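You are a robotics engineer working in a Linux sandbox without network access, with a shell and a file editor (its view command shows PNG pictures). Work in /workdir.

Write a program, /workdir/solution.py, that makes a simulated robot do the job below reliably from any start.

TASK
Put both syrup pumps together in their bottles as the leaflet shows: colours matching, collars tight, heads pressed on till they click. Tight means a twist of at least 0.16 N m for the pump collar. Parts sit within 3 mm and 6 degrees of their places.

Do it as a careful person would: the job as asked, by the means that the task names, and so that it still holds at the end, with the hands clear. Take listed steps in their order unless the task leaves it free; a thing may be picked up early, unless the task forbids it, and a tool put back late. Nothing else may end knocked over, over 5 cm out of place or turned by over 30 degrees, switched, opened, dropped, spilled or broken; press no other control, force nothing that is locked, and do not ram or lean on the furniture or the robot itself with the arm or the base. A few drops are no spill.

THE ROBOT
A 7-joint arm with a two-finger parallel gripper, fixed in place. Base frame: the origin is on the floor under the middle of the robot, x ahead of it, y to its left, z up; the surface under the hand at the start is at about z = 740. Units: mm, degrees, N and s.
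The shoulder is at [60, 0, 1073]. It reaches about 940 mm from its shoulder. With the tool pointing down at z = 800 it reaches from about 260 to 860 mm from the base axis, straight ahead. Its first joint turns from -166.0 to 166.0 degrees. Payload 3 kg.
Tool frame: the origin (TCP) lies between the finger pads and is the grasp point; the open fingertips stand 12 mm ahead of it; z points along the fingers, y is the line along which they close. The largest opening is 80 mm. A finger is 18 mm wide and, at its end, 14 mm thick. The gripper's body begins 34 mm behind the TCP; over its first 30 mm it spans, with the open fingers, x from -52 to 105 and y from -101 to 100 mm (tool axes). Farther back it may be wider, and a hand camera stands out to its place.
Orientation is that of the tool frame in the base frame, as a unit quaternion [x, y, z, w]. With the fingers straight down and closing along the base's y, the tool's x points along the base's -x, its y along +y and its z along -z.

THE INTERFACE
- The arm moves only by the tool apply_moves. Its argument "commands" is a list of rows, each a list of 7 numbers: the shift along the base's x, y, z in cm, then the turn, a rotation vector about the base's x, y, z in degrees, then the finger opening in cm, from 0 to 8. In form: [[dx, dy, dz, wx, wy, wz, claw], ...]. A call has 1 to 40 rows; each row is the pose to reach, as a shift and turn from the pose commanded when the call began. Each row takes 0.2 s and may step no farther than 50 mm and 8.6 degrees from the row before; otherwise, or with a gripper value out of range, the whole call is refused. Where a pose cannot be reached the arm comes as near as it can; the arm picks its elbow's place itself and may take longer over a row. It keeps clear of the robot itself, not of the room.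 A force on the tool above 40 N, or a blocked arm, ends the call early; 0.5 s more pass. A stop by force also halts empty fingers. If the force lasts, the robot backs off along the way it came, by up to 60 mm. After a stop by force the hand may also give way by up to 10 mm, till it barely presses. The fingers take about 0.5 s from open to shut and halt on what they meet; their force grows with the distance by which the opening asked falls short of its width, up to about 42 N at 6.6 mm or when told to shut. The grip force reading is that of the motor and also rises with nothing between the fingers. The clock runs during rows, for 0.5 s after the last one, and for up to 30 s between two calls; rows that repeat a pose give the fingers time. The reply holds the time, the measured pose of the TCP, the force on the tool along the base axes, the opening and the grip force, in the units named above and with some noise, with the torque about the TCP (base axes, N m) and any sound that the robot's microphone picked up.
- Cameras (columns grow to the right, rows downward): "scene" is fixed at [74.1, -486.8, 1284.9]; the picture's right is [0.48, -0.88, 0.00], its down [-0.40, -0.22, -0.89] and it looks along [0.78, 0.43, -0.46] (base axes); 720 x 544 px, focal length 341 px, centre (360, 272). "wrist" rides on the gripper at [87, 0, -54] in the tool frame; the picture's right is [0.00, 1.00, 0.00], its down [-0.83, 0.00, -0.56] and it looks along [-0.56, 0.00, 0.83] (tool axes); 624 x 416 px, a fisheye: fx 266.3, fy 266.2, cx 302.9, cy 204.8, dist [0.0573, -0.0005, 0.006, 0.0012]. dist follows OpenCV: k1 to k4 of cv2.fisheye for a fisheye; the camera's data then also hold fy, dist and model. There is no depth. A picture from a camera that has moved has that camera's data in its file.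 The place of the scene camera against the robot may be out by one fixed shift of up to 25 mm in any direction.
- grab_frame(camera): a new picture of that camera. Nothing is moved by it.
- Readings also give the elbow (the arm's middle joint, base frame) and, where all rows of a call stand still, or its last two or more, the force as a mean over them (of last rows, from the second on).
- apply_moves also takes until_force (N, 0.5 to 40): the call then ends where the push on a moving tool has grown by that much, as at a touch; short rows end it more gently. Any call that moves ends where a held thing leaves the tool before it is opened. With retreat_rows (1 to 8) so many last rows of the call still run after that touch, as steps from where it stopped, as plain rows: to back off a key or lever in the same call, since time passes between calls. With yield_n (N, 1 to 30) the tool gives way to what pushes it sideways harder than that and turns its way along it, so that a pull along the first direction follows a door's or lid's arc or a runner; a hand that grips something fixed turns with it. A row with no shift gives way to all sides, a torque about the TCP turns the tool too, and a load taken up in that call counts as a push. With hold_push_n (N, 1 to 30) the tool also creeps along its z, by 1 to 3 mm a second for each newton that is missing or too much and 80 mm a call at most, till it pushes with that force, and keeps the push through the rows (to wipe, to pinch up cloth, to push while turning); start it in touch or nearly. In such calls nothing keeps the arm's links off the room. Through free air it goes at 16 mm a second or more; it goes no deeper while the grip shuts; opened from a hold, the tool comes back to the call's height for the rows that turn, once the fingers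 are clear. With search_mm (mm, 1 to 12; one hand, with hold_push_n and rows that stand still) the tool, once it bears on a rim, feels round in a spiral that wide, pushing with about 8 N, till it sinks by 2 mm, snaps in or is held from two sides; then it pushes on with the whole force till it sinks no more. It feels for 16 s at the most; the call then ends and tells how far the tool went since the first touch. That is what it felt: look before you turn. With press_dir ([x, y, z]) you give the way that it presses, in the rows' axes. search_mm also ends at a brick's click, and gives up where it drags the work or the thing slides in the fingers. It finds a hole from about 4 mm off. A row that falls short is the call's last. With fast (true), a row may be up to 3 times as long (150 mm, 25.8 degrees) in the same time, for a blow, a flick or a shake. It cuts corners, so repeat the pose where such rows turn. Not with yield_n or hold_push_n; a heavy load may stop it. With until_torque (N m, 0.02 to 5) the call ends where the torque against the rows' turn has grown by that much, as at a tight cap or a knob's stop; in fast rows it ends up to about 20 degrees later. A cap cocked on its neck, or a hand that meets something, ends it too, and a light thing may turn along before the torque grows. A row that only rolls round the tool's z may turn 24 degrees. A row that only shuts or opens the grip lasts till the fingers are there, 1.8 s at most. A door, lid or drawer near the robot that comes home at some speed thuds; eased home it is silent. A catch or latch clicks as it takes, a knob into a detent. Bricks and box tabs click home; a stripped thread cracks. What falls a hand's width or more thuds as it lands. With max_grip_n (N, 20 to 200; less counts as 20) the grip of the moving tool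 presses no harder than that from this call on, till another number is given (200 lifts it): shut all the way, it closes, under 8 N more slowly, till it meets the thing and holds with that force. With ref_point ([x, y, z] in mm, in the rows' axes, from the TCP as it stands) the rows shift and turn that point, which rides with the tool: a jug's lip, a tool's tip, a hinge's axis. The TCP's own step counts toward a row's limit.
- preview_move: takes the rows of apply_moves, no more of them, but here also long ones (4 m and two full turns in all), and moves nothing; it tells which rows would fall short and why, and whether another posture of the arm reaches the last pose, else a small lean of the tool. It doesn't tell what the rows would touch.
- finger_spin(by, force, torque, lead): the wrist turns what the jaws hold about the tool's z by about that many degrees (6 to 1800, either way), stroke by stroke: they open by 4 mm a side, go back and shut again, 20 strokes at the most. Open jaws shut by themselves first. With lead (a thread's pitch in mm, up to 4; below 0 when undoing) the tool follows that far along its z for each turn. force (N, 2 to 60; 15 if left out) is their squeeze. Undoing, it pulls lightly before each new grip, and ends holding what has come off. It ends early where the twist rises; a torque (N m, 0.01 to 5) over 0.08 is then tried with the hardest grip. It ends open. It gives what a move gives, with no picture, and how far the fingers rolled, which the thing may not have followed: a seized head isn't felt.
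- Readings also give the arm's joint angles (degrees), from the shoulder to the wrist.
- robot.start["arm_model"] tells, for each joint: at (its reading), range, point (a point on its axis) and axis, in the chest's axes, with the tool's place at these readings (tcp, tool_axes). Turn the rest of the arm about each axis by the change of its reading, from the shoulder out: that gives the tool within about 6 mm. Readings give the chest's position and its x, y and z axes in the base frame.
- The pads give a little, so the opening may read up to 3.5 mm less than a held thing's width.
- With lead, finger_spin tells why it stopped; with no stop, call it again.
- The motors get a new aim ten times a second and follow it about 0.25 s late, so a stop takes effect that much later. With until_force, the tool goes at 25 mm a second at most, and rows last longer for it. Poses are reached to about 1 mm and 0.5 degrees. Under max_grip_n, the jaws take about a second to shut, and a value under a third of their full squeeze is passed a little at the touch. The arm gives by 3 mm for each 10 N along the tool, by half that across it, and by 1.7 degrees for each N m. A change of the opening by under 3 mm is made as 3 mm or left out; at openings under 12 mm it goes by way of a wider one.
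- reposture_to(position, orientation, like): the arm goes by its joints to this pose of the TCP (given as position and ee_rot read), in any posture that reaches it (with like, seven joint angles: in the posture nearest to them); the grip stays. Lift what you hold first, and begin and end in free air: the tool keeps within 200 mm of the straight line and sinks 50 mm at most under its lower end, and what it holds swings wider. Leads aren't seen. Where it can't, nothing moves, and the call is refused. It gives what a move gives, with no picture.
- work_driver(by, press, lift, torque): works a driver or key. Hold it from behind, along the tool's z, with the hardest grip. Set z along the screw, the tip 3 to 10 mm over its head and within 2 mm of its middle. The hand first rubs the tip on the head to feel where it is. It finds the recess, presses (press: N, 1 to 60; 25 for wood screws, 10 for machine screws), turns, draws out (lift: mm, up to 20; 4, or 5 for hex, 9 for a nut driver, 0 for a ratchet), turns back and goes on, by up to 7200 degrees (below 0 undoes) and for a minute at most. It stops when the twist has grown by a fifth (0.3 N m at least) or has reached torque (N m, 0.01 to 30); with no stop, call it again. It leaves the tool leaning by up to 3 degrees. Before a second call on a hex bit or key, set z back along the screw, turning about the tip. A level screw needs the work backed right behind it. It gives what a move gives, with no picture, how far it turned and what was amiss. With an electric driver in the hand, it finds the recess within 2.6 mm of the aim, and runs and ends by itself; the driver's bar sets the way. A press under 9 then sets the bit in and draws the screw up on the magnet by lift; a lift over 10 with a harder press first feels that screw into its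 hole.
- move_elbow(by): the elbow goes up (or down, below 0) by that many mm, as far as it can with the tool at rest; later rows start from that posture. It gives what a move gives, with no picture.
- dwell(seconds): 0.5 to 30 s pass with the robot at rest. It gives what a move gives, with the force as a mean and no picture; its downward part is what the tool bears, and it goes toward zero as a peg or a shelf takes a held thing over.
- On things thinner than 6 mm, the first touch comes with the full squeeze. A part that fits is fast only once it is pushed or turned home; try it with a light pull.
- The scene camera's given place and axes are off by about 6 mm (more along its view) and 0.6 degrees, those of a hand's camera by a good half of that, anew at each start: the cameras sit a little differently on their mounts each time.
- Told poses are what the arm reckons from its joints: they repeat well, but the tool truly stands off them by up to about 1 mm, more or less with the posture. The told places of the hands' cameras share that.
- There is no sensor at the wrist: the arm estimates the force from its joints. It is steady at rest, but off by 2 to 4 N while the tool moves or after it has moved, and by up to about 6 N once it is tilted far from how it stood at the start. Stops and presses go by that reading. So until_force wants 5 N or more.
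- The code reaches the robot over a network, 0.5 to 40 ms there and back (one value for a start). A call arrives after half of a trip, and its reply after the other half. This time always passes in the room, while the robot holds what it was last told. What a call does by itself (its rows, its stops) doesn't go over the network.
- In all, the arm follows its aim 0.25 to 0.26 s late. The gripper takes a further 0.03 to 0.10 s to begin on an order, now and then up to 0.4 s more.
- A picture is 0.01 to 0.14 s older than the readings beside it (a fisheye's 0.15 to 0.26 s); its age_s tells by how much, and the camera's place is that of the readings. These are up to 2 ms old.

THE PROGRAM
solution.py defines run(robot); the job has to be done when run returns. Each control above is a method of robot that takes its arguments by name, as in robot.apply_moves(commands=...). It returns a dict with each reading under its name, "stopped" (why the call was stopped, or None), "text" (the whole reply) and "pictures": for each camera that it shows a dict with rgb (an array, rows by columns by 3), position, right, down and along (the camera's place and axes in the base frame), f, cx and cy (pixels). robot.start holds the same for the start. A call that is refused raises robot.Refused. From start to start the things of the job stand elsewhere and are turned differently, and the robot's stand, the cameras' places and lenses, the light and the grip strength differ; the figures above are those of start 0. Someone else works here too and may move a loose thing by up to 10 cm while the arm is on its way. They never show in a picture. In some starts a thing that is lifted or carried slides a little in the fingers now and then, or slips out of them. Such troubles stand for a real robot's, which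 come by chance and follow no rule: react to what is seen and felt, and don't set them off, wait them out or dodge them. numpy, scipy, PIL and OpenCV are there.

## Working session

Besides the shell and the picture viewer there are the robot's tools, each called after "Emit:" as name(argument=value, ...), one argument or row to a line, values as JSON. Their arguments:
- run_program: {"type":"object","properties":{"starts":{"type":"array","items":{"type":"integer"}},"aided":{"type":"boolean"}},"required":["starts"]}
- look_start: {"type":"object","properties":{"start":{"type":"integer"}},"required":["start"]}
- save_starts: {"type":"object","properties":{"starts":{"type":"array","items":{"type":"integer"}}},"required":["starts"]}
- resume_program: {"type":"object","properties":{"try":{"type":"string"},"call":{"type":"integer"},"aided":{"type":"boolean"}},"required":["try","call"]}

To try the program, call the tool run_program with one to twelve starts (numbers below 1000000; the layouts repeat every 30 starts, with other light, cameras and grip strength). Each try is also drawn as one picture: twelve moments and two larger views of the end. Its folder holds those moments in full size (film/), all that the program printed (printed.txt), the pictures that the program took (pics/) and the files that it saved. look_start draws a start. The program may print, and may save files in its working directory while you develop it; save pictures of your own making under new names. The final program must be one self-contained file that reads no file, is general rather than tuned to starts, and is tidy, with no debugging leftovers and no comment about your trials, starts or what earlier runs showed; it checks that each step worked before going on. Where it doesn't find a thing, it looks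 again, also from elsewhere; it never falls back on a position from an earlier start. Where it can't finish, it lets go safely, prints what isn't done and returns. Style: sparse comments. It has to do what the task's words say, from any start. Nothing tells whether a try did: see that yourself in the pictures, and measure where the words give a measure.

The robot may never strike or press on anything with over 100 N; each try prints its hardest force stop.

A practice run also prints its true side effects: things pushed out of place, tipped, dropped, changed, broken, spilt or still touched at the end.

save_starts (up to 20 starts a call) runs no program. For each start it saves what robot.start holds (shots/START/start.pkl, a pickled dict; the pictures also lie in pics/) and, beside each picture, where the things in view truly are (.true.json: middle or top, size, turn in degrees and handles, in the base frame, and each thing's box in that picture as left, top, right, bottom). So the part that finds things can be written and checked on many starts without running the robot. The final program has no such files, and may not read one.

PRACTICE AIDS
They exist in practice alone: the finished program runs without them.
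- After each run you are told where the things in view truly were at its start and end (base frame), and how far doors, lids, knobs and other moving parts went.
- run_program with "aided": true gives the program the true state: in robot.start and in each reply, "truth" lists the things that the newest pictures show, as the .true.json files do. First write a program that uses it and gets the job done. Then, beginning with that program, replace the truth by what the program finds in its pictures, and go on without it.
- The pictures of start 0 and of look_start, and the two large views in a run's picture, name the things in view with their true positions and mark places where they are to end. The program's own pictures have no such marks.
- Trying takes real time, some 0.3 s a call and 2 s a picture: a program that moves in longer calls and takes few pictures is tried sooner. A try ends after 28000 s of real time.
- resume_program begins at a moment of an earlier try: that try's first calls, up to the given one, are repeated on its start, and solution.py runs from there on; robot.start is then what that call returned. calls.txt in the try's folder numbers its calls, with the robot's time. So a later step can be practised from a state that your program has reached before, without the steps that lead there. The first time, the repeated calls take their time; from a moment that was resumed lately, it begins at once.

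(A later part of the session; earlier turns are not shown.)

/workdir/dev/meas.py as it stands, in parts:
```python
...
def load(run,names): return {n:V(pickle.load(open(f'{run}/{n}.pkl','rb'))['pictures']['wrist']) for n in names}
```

```bash
cd /workdir && cat dev/col1.py dev/meas.py dev/show.py
```

```text
def cam_pose(eye, az, pitch):
    rot=about_z(az)@about_y(pitch)@DOWN
    return eye-rot@CAMERA, rot
def look_at(arm,target,dist,els,azs,name,avoid=None):
    az,el,off=grid(azs,els,[0.,12.,-12.])
    rot=about_z(az)@about_y(el-56+off)@DOWN
    pos=target-dist*(level(az)*np.cos(np.radians(el))[:,None]-np.sin(np.radians(el))[:,None]*UP)-rot@CAMERA
    cost,q=posture_cost(arm.room,pos,rot)
    cost=cost+np.abs(q-arm.q).max(1)/60+np.abs(el-els[0])/10+np.abs(off)/20
    if avoid is not None: cost+=np.abs(np.cos(np.radians(az-avoid)))*3
    g,h=arm.room.hand_gap(pos,rot,80); cost[(g<15)|(h<45)]=np.inf
    i=np.argmin(cost)
    if not np.isfinite(cost[i]): print('no view',name); return None
    arm.travel(pos[i],rot[i]); shot(arm,name); return az[i]
OUT={}
def shot(arm,name):
    r=arm.robot.grab_frame(camera='wrist'); OUT[name]=dict(pic=r['pictures']['wrist'],pos=arm.pos,rot=arm.rot,width=arm.width,q=arm.q)
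    for t in r['truth']:
        if not any(u['name']==t['name'] and norm(np.array(u['centre'])-t['centre'])<3 for u in TR): TR.append(t)
TR=[]
def run(robot):
    try: go(robot)
    except Trouble as e: print('TROUBLE',e)
    pickle.dump(dict(views=OUT,truth=TR,start=robot.start),open('data.pkl','wb'))
def go(robot):
    room=Room(Kinematics(robot.start)); arm=Arm(robot,room); TR.extend(robot.start['truth'])
    get=lambda n:[t for t in TR if t['name']==n]
    st=get('syrup stand')[0]; S=np.array(st['centre']); a0=heading(S-room.kin.shoulder)
    arm.line([*arm.pos[:2],1150])
    side=1 if wrap(heading(arm.pos-room.kin.shoulder)-a0)>0 else -1
    for i,(r,d) in enumerate([(250,35),(250,0),(250,-35),(540,-30),(540,0),(540,30)]):
        az=a0+side*d
        arm.travel(*cam_pose(room.kin.shoulder*[1,1,0]+r*level(az)+(1200 if r<300 else 1170)*UP,az,15.)); shot(arm,'o%d'%i)
    lf=get('syrup pump leaflet')[0]; room.leaflet=Slab(lf['centre'],lf['yaw']-90,(193,420),1005)
    for k in (-1,1): room.things.append(Thing('bottle',S*[1,1,0]+866*UP+62*k*level(st['yaw'])))
    b=get('drying board')[0]; room.board=Slab(b['centre'],b['yaw']+90,(300,280),749)
    for y in(-50,50): room.things.append(Thing('tube',room.board.at(80,y,749.)))
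    for i,d in enumerate((-105,-30,45,120)):
        arm.travel(S*[1,1,0]+935*UP,about_z(a0+d)@DOWN); shot(arm,'k%d'%i)
    B=np.array(b['centre'])*[1,1,0]+760*UP; ab=heading(B-room.kin.shoulder)
    for i,(u,v) in enumerate([(-90,110),(110,110),(110,-110),(-90,-110)]):
        look_at(arm,B+u*level(ab)+v*level(ab+90),250,[70.,60.,80.,50],ab+np.arange(-30,31,30.),'m%d'%i)
    for j,t in enumerate(get('pump spring')+get('pump barrel')[:1]):
        a=look_at(arm,np.array(t['centre']),150 if j<2 else 170,[55.,45.,65.,75] if j<2 else [70.,60,50],np.arange(0,360,20.),'s%da'%j)
        look_at(arm,np.array(t['centre']),150 if j<2 else 170,[55.,45.,65.,75] if j<2 else [70.,60,50],np.arange(0,360,20.),'s%db'%j,a)
    t=get('pump tray')[0]
    look_at(arm,np.array(t['centre']),250,[65.,55.,45.],heading(np.array(t['centre']))+np.arange(-30,31,30.),'t0')
import pickle,cv2,numpy as np,sys
from scipy.optimize import least_squares
from scipy.spatial.transform import Rotation as Rot
class V:
    def __init__(s,p):
        s.p=p; s.rgb=p['rgb']; s.c0=np.array(p['position']); s.R0=np.stack([p['right'],p['down'],p['along']],1)
        s.F=cv2.GaussianBlur(cv2.cvtColor(s.rgb.astype('f4')/255,cv2.COLOR_RGB2Lab),(0,0),0.6)
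    def cam(s,m): return s.c0+s.R0@m[:3], s.R0@Rot.from_rotvec(m[3:6]/100).as_matrix()
    def proj(s,P,m):
        c,R=s.cam(m); X=(P-c)@R; r=np.hypot(X[:,0],X[:,1])+1e-9; t=np.arctan2(r,X[:,2]); k=s.p['dist']; t2=t*t
        d=t*(1+t2*(k[0]+t2*(k[1]+t2*(k[2]+t2*k[3]))))/r*(1+m[6]/100)
        return np.stack([s.p['f']*d*X[:,0]+s.p['cx'],s.p['fy']*d*X[:,1]+s.p['cy']],1)
def frame(az,tilt): return Rot.from_euler('ZY',[az,tilt],degrees=True).as_matrix()
def local(prof,i,t,al):
    q=prof[i]*(1-t[:,None])+prof[np.minimum(i+1,len(prof)-1)]*t[:,None]
    return np.stack([q[:,0]*np.cos(al),q[:,0]*np.sin(al),q[:,1]],1)
def contour(prof,circ,sides,cam):
    rho=np.hypot(*cam[:2]); a0=np.arctan2(cam[1],cam[0]); I=[];T=[];A=[];dT=[];dA=[]
    for i in circ:
        n=max(12,int(prof[i,0]*4))
        for a in np.arange(n)*2*np.pi/n: I.append(i);T.append(0);A.append(a);dT.append(0);dA.append(.01)
    for i in sides:
        d=prof[i+1]-prof[i]; L=np.hypot(*d); n=max(1,int(L/1.5))
        for t in (np.arange(n)+.5)/n:
            r,h=prof[i]+t*d; c=(r+d[0]/d[1]*(cam[2]-h))/rho
            if abs(c)<1:
                for sg in(-1,1): I.append(i);T.append(t);A.append(a0+sg*np.arccos(c));dT.append(.01);dA.append(0)
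    I,T,A,dT,dA=map(np.array,(I,T,A,dT,dA)); P=local(prof,I,T,A)
    h0=prof[:,1].min(); M=np.zeros((int((prof[:,1].max()-h0)*10)+40,700),'u1')
    pp=np.stack([prof[:,0]*10,(prof[:,1]-h0)*10+20],1).astype('i4'); cv2.fillPoly(M,[pp],1); M=cv2.erode(M,np.ones((5,5),'u1'))
    D=cam-P; D/=np.linalg.norm(D,axis=1)[:,None]; Q=P[:,None]+D[:,None]*np.arange(.7,70,.7)[:,None]
    ins=M[np.clip(((Q[...,2]-h0)*10+20).astype(int),0,len(M)-1),np.clip((np.hypot(Q[...,0],Q[...,1])*10).astype(int),0,699)].any(1)
    return [x[~ins] for x in (I,T,A,dT,dA)]
def fit(things,par,free,views,wins=(8,6,4,3,2,2),draw=None):
    keys=list(free)
    def geo(th,p): 
        prof,o,R=th['geo'](p); return np.array(prof,float),np.array(o,float),R
    mnt=lambda p: np.array([p['m%d'%k] for k in range(7)])
    for win in wins:
        C=[]
        for th in things:
            prof,o,R=geo(th,par)
            for vn in th['views']:
                v=views[vn]; I,T,A,dT,dA=contour(prof,th['circ'],th['sides'],(v.cam(mnt(par))[0]-o)@R)
                u=v.proj(local(prof,I,T,A)@R.T+o,mnt(par)); t=v.proj(local(prof,I,T+dT,A+dA)@R.T+o,mnt(par))-u
                n=np.stack([-t[:,1],t[:,0]],1); n/=np.linalg.norm(n,axis=1)[:,None]+1e-12
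                s=np.arange(-win-1,win+1.01,.25); U=(u[:,None]+n[:,None]*s[:,None]).astype('f4')
                F=cv2.remap(v.F,U[...,0],U[...,1],cv2.INTER_CUBIC); G=np.linalg.norm(F[:,4:]-F[:,:-4],axis=2); s=s[2:-2]
                k=np.argmax(G*np.exp(-.5*(s/win)**2),1); ar=np.arange(len(k))
                for _ in range(3):
                    k=np.clip(k,1,len(s)-2); k=k+(G[ar,k+1]>G[ar,k])-(G[ar,k-1]>G[ar,k])
                ok=(k>0)&(k<len(s)-1); k=np.clip(k,1,len(s)-2); g=G[ar,k]
                off=s[k]+.25*np.clip(.5*(G[ar,k-1]-G[ar,k+1])/(G[ar,k-1]-2*g+G[ar,k+1]-1e-9),-1,1)
                ok&=(g>2)&(u[:,0]>5)&(u[:,0]<618)&(u[:,1]>5)&(u[:,1]<410)
                C.append((th,vn,I[ok],T[ok],A[ok],(u+n*off[:,None])[ok],n[ok],np.minimum(g[ok]/6,1),u))
        def res(x):
            p=dict(par); p.update(zip(keys,x)); out=[]
            for th,vn,I,T,A,tg,n,w,_ in C:
                prof,o,R=geo(th,p); out.append(w*((views[vn].proj(local(prof,I,T,A)@R.T+o,mnt(p))-tg)*n).sum(1))
            return np.concatenate(out+[0.02*(x-x0)])
        x0=np.array([par[k] for k in keys],float)
        r=least_squares(res,x0,loss='cauchy',f_scale=win/5,max_nfev=12); par.update(zip(keys,r.x))
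        print(win,len(r.fun),np.median(abs(r.fun)).round(3))
    print({k:round(float(par[k]),2) for k in keys})
    ims=[]
    for th,vn,I,T,A,tg,n,w,u in C:
        c=np.clip(u.mean(0),0,[624,416]); h=max(np.ptp(u,axis=0).max()/2+10,30); sc=190/h
        Mx=np.array([[sc,0,190-sc*c[0]],[0,sc,190-sc*c[1]]]); im=cv2.warpAffine(views[vn].rgb[:,:,::-1],Mx,(380,380),flags=cv2.INTER_CUBIC)
        for q in u@Mx[:,:2].T+Mx[:,2]: cv2.circle(im,(int(q[0]*16),int(q[1]*16)),14,(255,0,255),-1,cv2.LINE_AA,4)
        cv2.putText(im,vn,(3,15),0,.5,(0,255,255)); ims.append(im)
    while len(ims)%5: ims.append(ims[0]*0)
    cv2.imwrite('/workdir/v.jpg',np.vstack([np.hstack(ims[i:i+5]) for i in range(0,len(ims),5)]))
def load(run,names): return {n:V(pickle.load(open(f'{run}/{n}.pkl','rb'))['pictures']['wrist']) for n in names}
import sys,pickle,cv2,numpy as np
run=sys.argv[1]; names=sys.argv[2].split(','); sc=float(sys.argv[3]) if len(sys.argv)>3 else 1; nc=int(sys.argv[4]) if len(sys.argv)>4 else 3
crop=list(map(int,sys.argv[5].split(','))) if len(sys.argv)>5 else None
ims=[]
for n in names:
    im=list(pickle.load(open(f'{run}/{n}.pkl','rb'))['pictures'].values())[0]['rgb'][:,:,::-1]
    if crop: im=im[crop[1]:crop[3],crop[0]:crop[2]]
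    im=cv2.resize(im[::-1,::-1],None,fx=sc,fy=sc,interpolation=cv2.INTER_CUBIC); cv2.putText(im,n,(5,20),0,0.7,(0,255,255),2); ims.append(im)
while len(ims)%nc: ims.append(ims[0]*0)
cv2.imwrite('/workdir/v.jpg',np.vstack([np.hstack(ims[i:i+nc]) for i in range(0,len(ims),nc)]),[1,92])
```

```bash
cd /workdir && cat > dev/sh2.py <<'E'
import sys,pickle,cv2,numpy as np
d=pickle.load(open(sys.argv[1]+'/data.pkl','rb')); names=sys.argv[2].split(','); sc=float(sys.argv[3]); nc=int(sys.argv[4])
ims=[]
for n in names:
    im=d['views'][n]['pic']['rgb'][::-1,::-1,::-1]; im=cv2.resize(im,None,fx=sc,fy=sc,interpolation=cv2.INTER_CUBIC); cv2.putText(im,n,(5,20),0,0.7,(0,255,255),2); ims.append(im)
while len(ims)%nc: ims.append(ims[0]*0)
cv2.imwrite('/workdir/v.jpg',np.vstack([np.hstack(ims[i:i+nc]) for i in range(0,len(ims),nc)]),[1,92])
E
python dev/sh2.py runs/010_start0 o0,o1,o2,o3,o4,o5,k0,k1,k2 1 3
```

```text
(no output)
```

View /workdir/v.jpg

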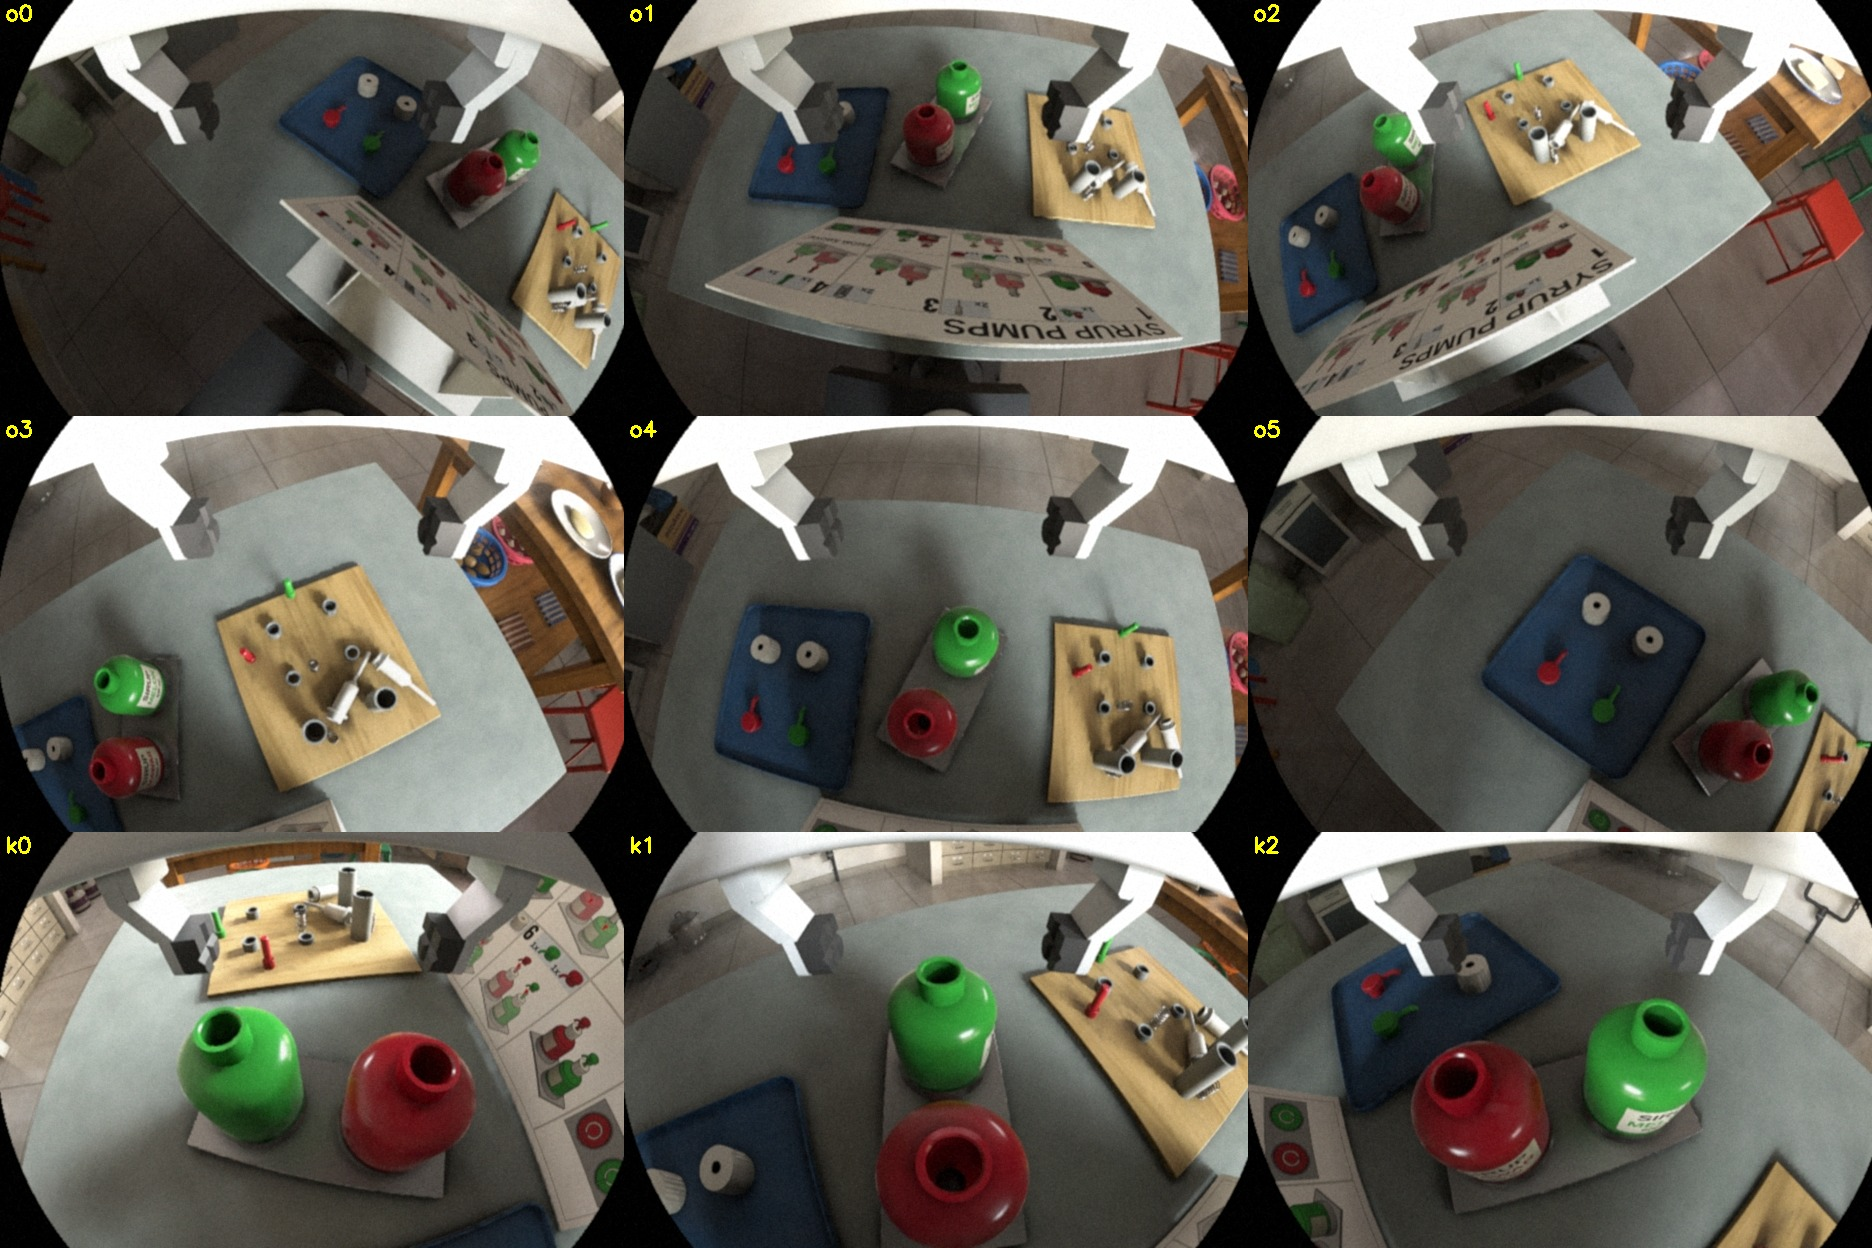

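```bash
cd /workdir && python dev/sh2.py runs/010_start0 m0,m1,m2,m3,s0a,s0b,s1a,s1b,s2a 1 3
```

```text
(no output)
```

View /workdir/v.jpg

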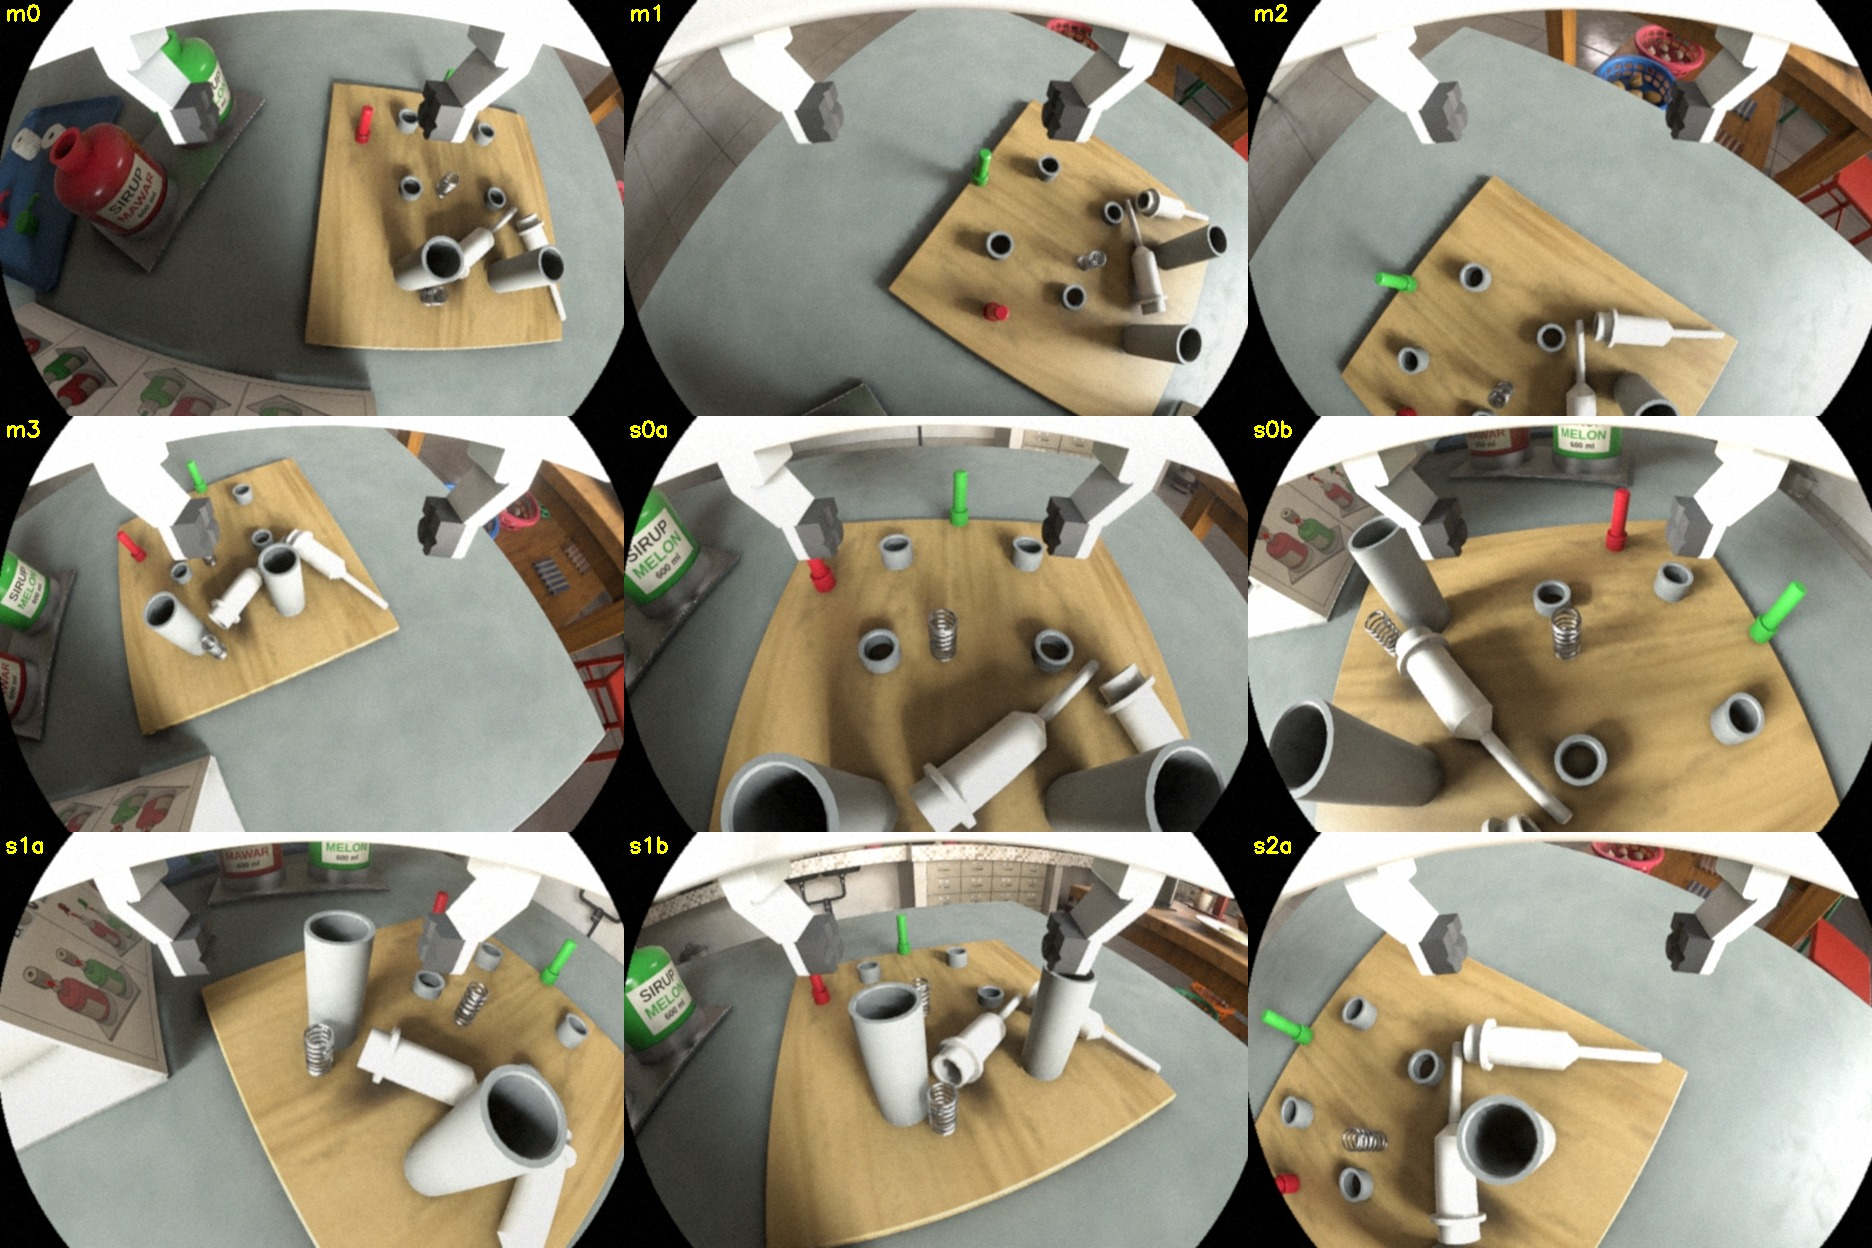

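```bash
cd /workdir && python dev/sh2.py runs/010_start7 o0,o1,o2,o3,o4,o5,m0,s0a,t0 0.75 3 && cp v.jpg v1.jpg && python dev/sh2.py runs/010_start17 o0,o1,o2,o3,o4,o5,m0,s0a,t0 0.75 3; python -c "
import pickle
d=pickle.load(open('runs/010_start7/data.pkl','rb'))
for t in d['truth']: print({k:v for k,v in t.items() if k!='box'})
print(d['views']['o0']['pic'].keys())
"
```

```text
{'name': 'syrup stand', 'centre': [562.0, 42.0, 803.0], 'size': [240.0, 120.0, 126.0], 'yaw': -72.0, 'tilt': 0, 'foot_top_z': [740.0, 866.0]}
{'name': 'pump barrel', 'centre': [662.0, -245.0, 760.0], 'size': [32.0, 32.0, 122.0], 'yaw': -63.0, 'tilt': 85, 'foot_top_z': [733.0, 788.0]}
{'name': 'pump spring', 'centre': [463.0, -239.0, 764.0], 'size': [16.0, 15.0, 30.0], 'yaw': -31.0, 'tilt': 0, 'foot_top_z': [749.0, 779.0]}
{'name': 'red plunger', 'centre': [769.0, -171.0, 765.0], 'size': [17.0, 17.0, 50.0], 'yaw': 38.0, 'tilt': 0, 'foot_top_z': [740.0, 790.0]}
{'name': 'pump barrel', 'centre': [536.0, -388.0, 761.0], 'size': [32.0, 32.0, 122.0], 'yaw': -38.0, 'tilt': 96, 'foot_top_z': [738.0, 784.0]}
{'name': 'pump spring', 'centre': [620.0, -348.0, 764.0], 'size': [16.0, 15.0, 30.0], 'yaw': 79.0, 'tilt': 0, 'foot_top_z': [749.0, 779.0]}
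{'name': 'green plunger', 'centre': [763.0, -101.0, 765.0], 'size': [17.0, 17.0, 50.0], 'yaw': -168.0, 'tilt': 0, 'foot_top_z': [740.0, 790.0]}
{'name': 'pump collar', 'centre': [670.0, 280.0, 760.0], 'size': [43.0, 43.0, 33.0], 'yaw': 90.0, 'tilt': 0, 'foot_top_z': [744.0, 777.0]}
{'name': 'red pump head', 'centre': [555.0, 380.0, 756.0], 'size': [34.0, 64.0, 24.0], 'yaw': 90.0, 'tilt': 0, 'foot_top_z': [744.0, 768.0]}
{'name': 'pump collar', 'centre': [670.0, 380.0, 760.0], 'size': [43.0, 43.0, 33.0], 'yaw': 90.0, 'tilt': 0, 'foot_top_z': [744.0, 777.0]}
{'name': 'green pump head', 'centre': [555.0, 280.0, 756.0], 'size': [34.0, 64.0, 24.0], 'yaw': 90.0, 'tilt': 0, 'foot_top_z': [744.0, 768.0]}
{'name': 'drying board', 'centre': [610.0, -250.0, 782.0], 'size': [280.0, 300.0, 84.0], 'yaw': 90.0, 'tilt': 0, 'foot_top_z': [740.0, 824.0]}
{'name': 'syrup pump leaflet', 'centre': [334.0, 71.0, 873.0], 'size': [420.0, 193.0, 265.0], 'yaw': 90.0, 'tilt': 0, 'foot_top_z': [740.0, 1005.0]}
{'name': 'pump tray', 'centre': [610.0, 330.0, 746.0], 'size': [280.0, 300.0, 13.0], 'yaw': 90.0, 'tilt': 0, 'foot_top_z': [740.0, 753.0]}
dict_keys(['position', 'right', 'down', 'along', 'f', 'cx', 'cy', 'fy', 'dist', 'model', 'age_s', 'rgb'])
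```

View /workdir/v1.jpg

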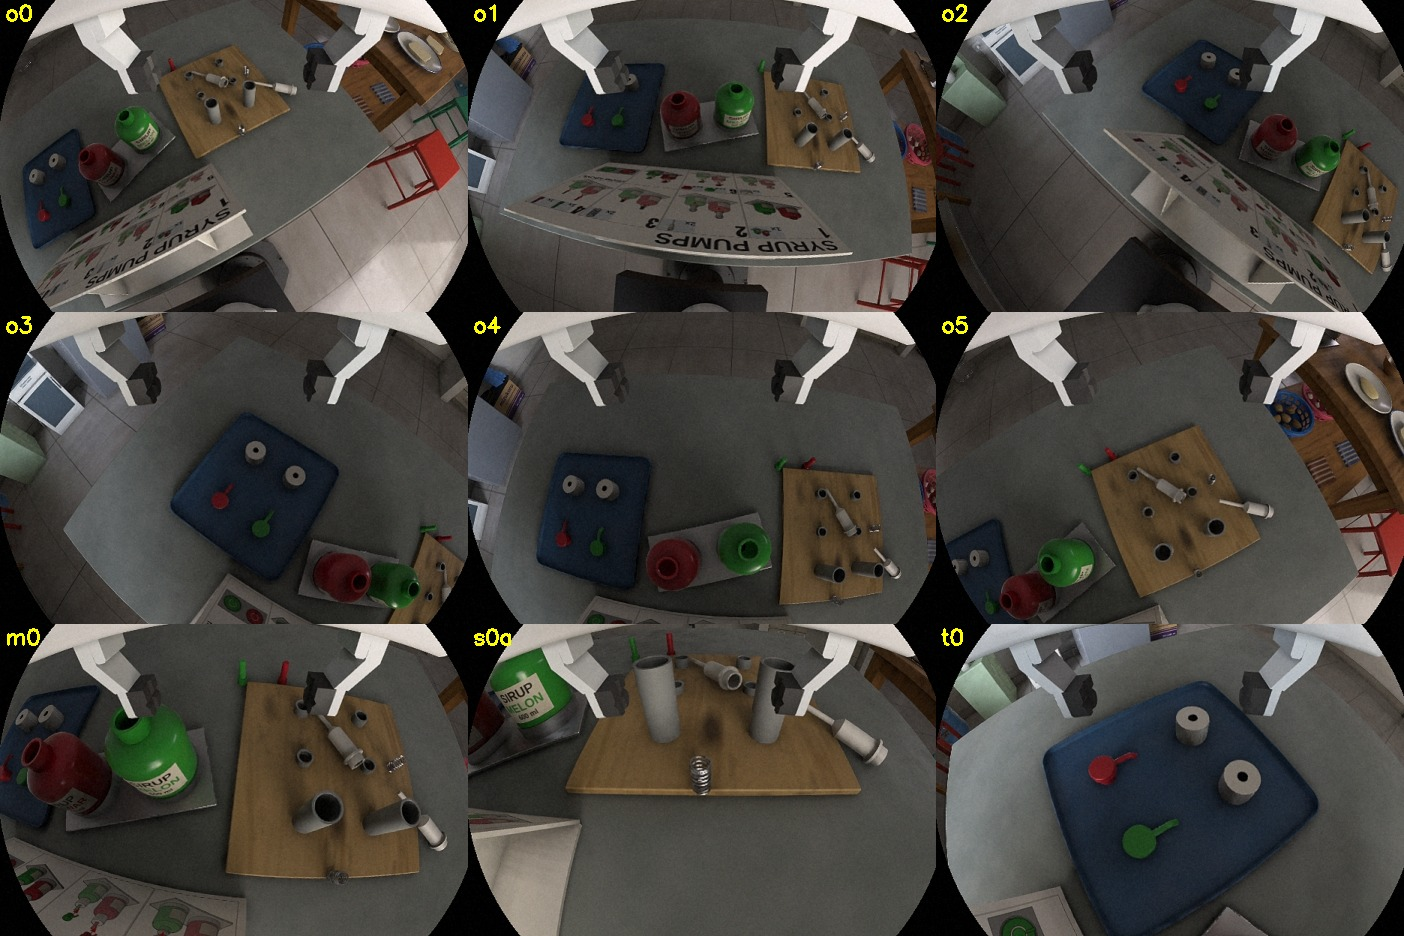

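View /workdir/v.jpg

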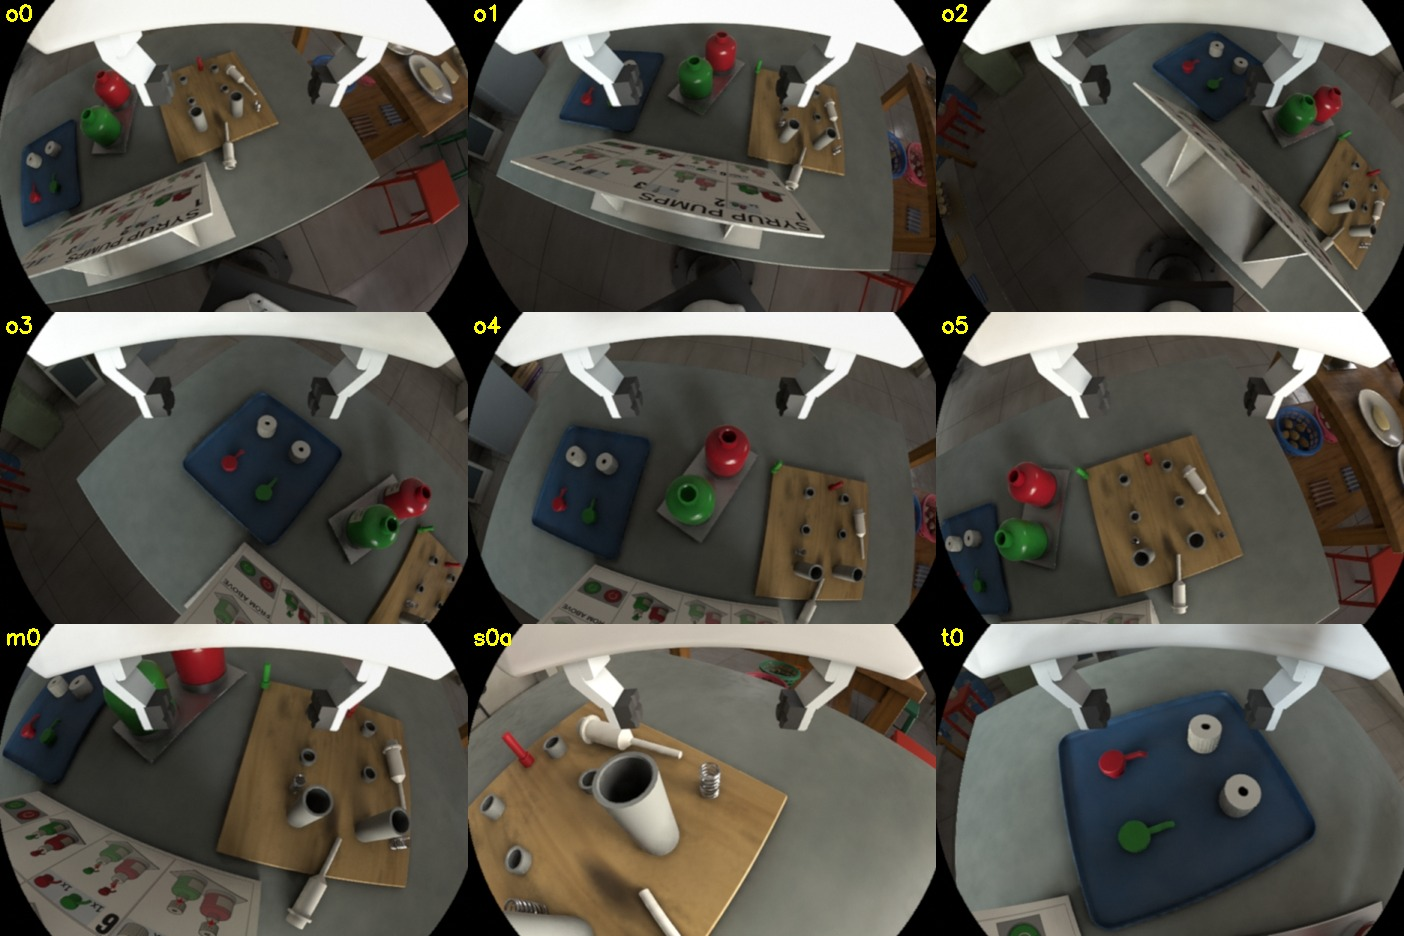

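```bash
cd /workdir && cat > dev/lay.py <<'E'
import pickle,json,glob,numpy as np
np.set_printoptions(precision=0,suppress=True,linewidth=200)
for n in range(30):
    try: s=pickle.load(open(f'shots/{n}/start.pkl','rb'))
    except: continue
    T={}
    for f in glob.glob(f'shots/{n}/pics/*.true.json'):
        j=json.load(open(f)); j=j if isinstance(j,list) else j.get('things',j)
        for t in j: T[(t['name'],tuple(t['centre']))]=t
    g=lambda k:[t for t in T.values() if k in t['name']]
    pol=lambda c:'%4d/%4d'%(np.hypot(c[0]-60,c[1]),np.degrees(np.arctan2(c[1],c[0]-60)))
    p=s['position']; w=s['pictures']['wrist']
    o='%2d tcp %s z%d q1 %4d'%(n,pol(p),p[2],s['joint angles'][0])
    for k in('stand','board','tray','leaflet'): o+=' | '+k[:2]+' '+(pol(g(k)[0]['centre'])+' y%4d'%g(k)[0]['yaw'] if g(k) else '       -       ')
    o+=' f%d c%d,%d'%(w['f'],w['cx'],w['cy'])+' sc '+pol(s['pictures']['scene']['position'])+' z%d'%s['pictures']['scene']['position'][2]
    print(o)
E
python dev/lay.py
```

```text
 0 tcp  437/  40 z1091 q1   38 | st  592/   5 y -21 | bo        -        | tr  641/  30 y  90 | le  283/   5 y  89 f266 c302,204 sc  487/ -88 z1284
 1 tcp  523/  55 z1041 q1   55 | st  672/  18 y 170 | bo        -        | tr  768/  38 y  90 | le  379/  30 y  92 f266 c302,204 sc  482/ -88 z1447
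 2 tcp  431/  28 z1035 q1   27 | st  687/  11 y-173 | bo        -        | tr        -        | le  408/  22 y  91 f266 c302,204 sc  596/ -53 z1280
 3 tcp  439/  51 z1023 q1   50 | st  594/   1 y  -7 | bo        -        | tr  641/  30 y  90 | le  285/   3 y  91 f266 c302,204 sc  635/ -89 z1440
 4 tcp  415/ -22 z1040 q1   -5 | st  689/   8 y 166 | bo  632/ -18 y  90 | tr        -        | le  344/  17 y  89 f266 c302,204 sc  522/  69 z1436
 5 tcp  387/   2 z1110 q1    1 | st  682/  12 y 154 | bo        -        | tr        -        | le  362/  23 y  90 f266 c302,204 sc  587/ -55 z1434
 6 tcp  469/  36 z1057 q1   35 | st  606/   8 y -82 | bo        -        | tr  710/  32 y  90 | le  340/  17 y  90 f266 c302,204 sc  594/ -54 z1436
 7 tcp  411/ -41 z1065 q1   10 | st  503/   4 y -72 | bo  604/ -24 y  90 | tr        -        | le  283/  14 y  90 f266 c302,204 sc  588/  54 z1434
 8 tcp  496/  25 z1085 q1   24 | st  634/  -3 y-175 | bo  677/  21 y -90 | tr        -        | le        -        f266 c302,204 sc  629/ -89 z1438
 9 tcp  320/   3 z1117 q1    9 | st  687/   4 y-157 | bo        -        | tr        -        | le  340/  11 y  92 f266 c302,204 sc  598/ -53 z1277
10 tcp  439/ -42 z1052 q1    7 | st  573/   4 y 165 | bo  604/ -24 y  90 | tr        -        | le  279/   3 y  90 f266 c302,204 sc  513/  69 z1281
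11 tcp  386/  -2 z1093 q1    0 | st  683/   1 y  27 | bo        -        | tr        -        | le  342/   6 y  90 f266 c302,204 sc  653/ -74 z1436
12 tcp  426/ -11 z1023 q1   -4 | st  531/  11 y  25 | bo        -        | tr  607/ -17 y -90 | le        -        f266 c302,204 sc  492/  88 z1281
13 tcp  374/   1 z1102 q1    0 | st  550/   1 y  22 | bo        -        | tr        -        | le  282/   4 y  88 f266 c302,204 sc  510/  70 z1434
14 tcp  497/  32 z1027 q1   32 | st  614/   9 y 148 | bo        -        | tr  710/  32 y  90 | le  351/  14 y  90 f266 c302,204 sc  515/ -70 z1437
15 tcp  438/  41 z1024 q1   40 | st  592/  -5 y   5 | bo        -        | tr  617/  26 y  90 | le  278/  -2 y  92 f266 c302,204 sc  642/ -88 z1438
16 tcp  438/  34 z1113 q1   33 | st  707/  12 y 147 | bo        -        | tr        -        | le  352/  23 y  90 f266 c302,204 sc  713/  61 z1278
17 tcp  364/ -47 z1103 q1  -33 | st  657/ -32 y 114 | bo  590/ -58 y  46 | tr        -        | le  330/ -20 y  46 f266 c302,204 sc  718/ -62 z1432
18 tcp  435/   0 z1064 q1    0 | st  674/ -42 y -22 | bo        -        | tr  703/ -16 y  45 | le  350/ -36 y  44 f266 c302,204 sc  632/ -89 z1276
20 tcp  451/ -35 z1127 q1    1 | st  551/   7 y 168 | bo  585/ -19 y  90 | tr        -        | le        -        f266 c302,204 sc  492/ -88 z1437
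21 tcp  489/   7 z1025 q1    6 | st  584/   4 y -79 | bo  604/ -24 y  90 | tr  641/  30 y  90 | le  286/  12 y  91 f266 c302,204 sc  634/ -88 z1444
22 tcp  432/  28 z1083 q1   11 | st  659/  13 y  -8 | bo        -        | tr        -        | le  368/  25 y  91 f266 c302,204 sc  514/ -70 z1438
23 tcp  353/  10 z1064 q1   10 | st  612/  -1 y 166 | bo        -        | tr  617/  26 y  90 | le  281/  -4 y  89 f266 c302,204 sc  595/ -54 z1432
24 tcp  395/  20 z1023 q1   18 | st  578/   9 y -97 | bo        -        | tr  668/  34 y  90 | le  307/  17 y  91 f266 c302,204 sc  630/ -89 z1438
25 tcp  436/  38 z1103 q1   38 | st  601/  14 y  89 | bo        -        | tr        -        | le  359/  21 y  90 f266 c302,204 sc  599/ -53 z1438
26 tcp  426/  -5 z1113 q1   -3 | st  596/   5 y   9 | bo  585/ -19 y  90 | tr        -        | le  295/  20 y  89 f266 c302,204 sc  638/ -88 z1281
27 tcp  384/  -9 z1113 q1   -7 | st  621/  17 y   4 | bo        -        | tr        -        | le  389/  29 y  90 f266 c302,204 sc  636/ -88 z1441
28 tcp  493/   0 z1045 q1    0 | st  605/   7 y  -7 | bo  626/ -25 y  93 | tr        -        | le  296/   7 y  90 f266 c302,204 sc  480/  89 z1439
29 tcp  356/   7 z1091 q1    6 | st  624/  16 y -16 | bo  608/  -9 y  90 | tr        -        | le  376/  27 y  91 f266 c302,204 sc  633/ -89 z1435
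```

```bash
cd /workdir && cat > dev/lay2.py <<'E'
import pickle,json,glob,numpy as np
from scipy.spatial.transform import Rotation as R
np.set_printoptions(precision=2,suppress=True,linewidth=200)
for n in range(0,30,1):
    try: s=pickle.load(open(f'shots/{n}/start.pkl','rb'))
    except: continue
    w=s['pictures']['wrist']; r=R.from_quat(s['ee_rot']).as_matrix()
    print(n,(np.array(w['position'])-s['position'])@r,np.array(w['along'])@r,np.array(w['right'])@r,w['f'],w['cx'],w['cy'],w['dist'][0],w['rgb'].shape)
E
python dev/lay2.py | head -14; python - <<'E'
import pickle,cv2,numpy as np
ims=[]
for n in range(30):
    try: s=pickle.load(open(f'/workdir/shots/{n}/start.pkl','rb'))
    except: continue
    im=s['pictures']['wrist']['rgb'][::-1,::-1,::-1][:190].copy(); cv2.putText(im,str(n),(5,20),0,0.7,(0,255,255),2); ims.append(cv2.resize(im,None,fx=.6,fy=.6,interpolation=cv2.INTER_AREA))
ims.append(ims[0]*0)
cv2.imwrite('/workdir/v.jpg',np.vstack([np.hstack(ims[i:i+5]) for i in range(0,30,5)]))
E
```

```text
0 [ 85.4    0.09 -53.7 ] [-0.56  0.    0.83] [ 0.  1. -0.] 266.3 302.9 204.8 0.0573 (416, 624, 3)
1 [ 87.2   -1.23 -53.6 ] [-0.56  0.    0.83] [-0.  1. -0.] 266.3 302.9 204.8 0.0573 (416, 624, 3)
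2 [ 87.3  -1.5 -53.6] [-0.56 -0.    0.83] [-0.  1.  0.] 266.3 302.9 204.8 0.0573 (416, 624, 3)
3 [ 85.5   0.3 -53.6] [-0.56 -0.    0.83] [-0.  1.  0.] 266.3 302.9 204.8 0.0573 (416, 624, 3)
4 [ 86.71   0.73 -53.63] [-0.56  0.    0.83] [0. 1. 0.] 266.3 302.9 204.8 0.0573 (416, 624, 3)
5 [ 85.1  -0.2 -54. ] [-0.56  0.    0.83] [ 0.  1. -0.] 266.3 302.9 204.8 0.0573 (416, 624, 3)
6 [ 87.6   -0.62 -53.5 ] [-0.56 -0.    0.83] [-0.  1.  0.] 266.3 302.9 204.8 0.0573 (416, 624, 3)
7 [ 86.6    1.21 -53.7 ] [-0.56 -0.    0.83] [-0.  1.  0.] 266.3 302.9 204.8 0.0573 (416, 624, 3)
8 [ 86.71   1.17 -53.63] [-0.56 -0.    0.83] [-0.  1.  0.] 266.3 302.9 204.8 0.0573 (416, 624, 3)
9 [ 85.9    0.94 -53.6 ] [-0.56 -0.    0.83] [0. 1. 0.] 266.3 302.9 204.8 0.0573 (416, 624, 3)
10 [ 86.4   0.9 -53.5] [-0.56  0.    0.83] [ 0.  1. -0.] 266.3 302.9 204.8 0.0573 (416, 624, 3)
11 [ 87.6   0.1 -53.7] [-0.56  0.    0.83] [-0.  1. -0.] 266.3 302.9 204.8 0.0573 (416, 624, 3)
12 [ 85.3  -0.6 -53.7] [-0.56  0.    0.83] [ 0.  1. -0.] 266.3 302.9 204.8 0.0573 (416, 624, 3)
13 [ 85.7   0.3 -53.8] [-0.56 -0.    0.83] [-0.  1.  0.] 266.3 302.9 204.8 0.0573 (416, 624, 3)
```

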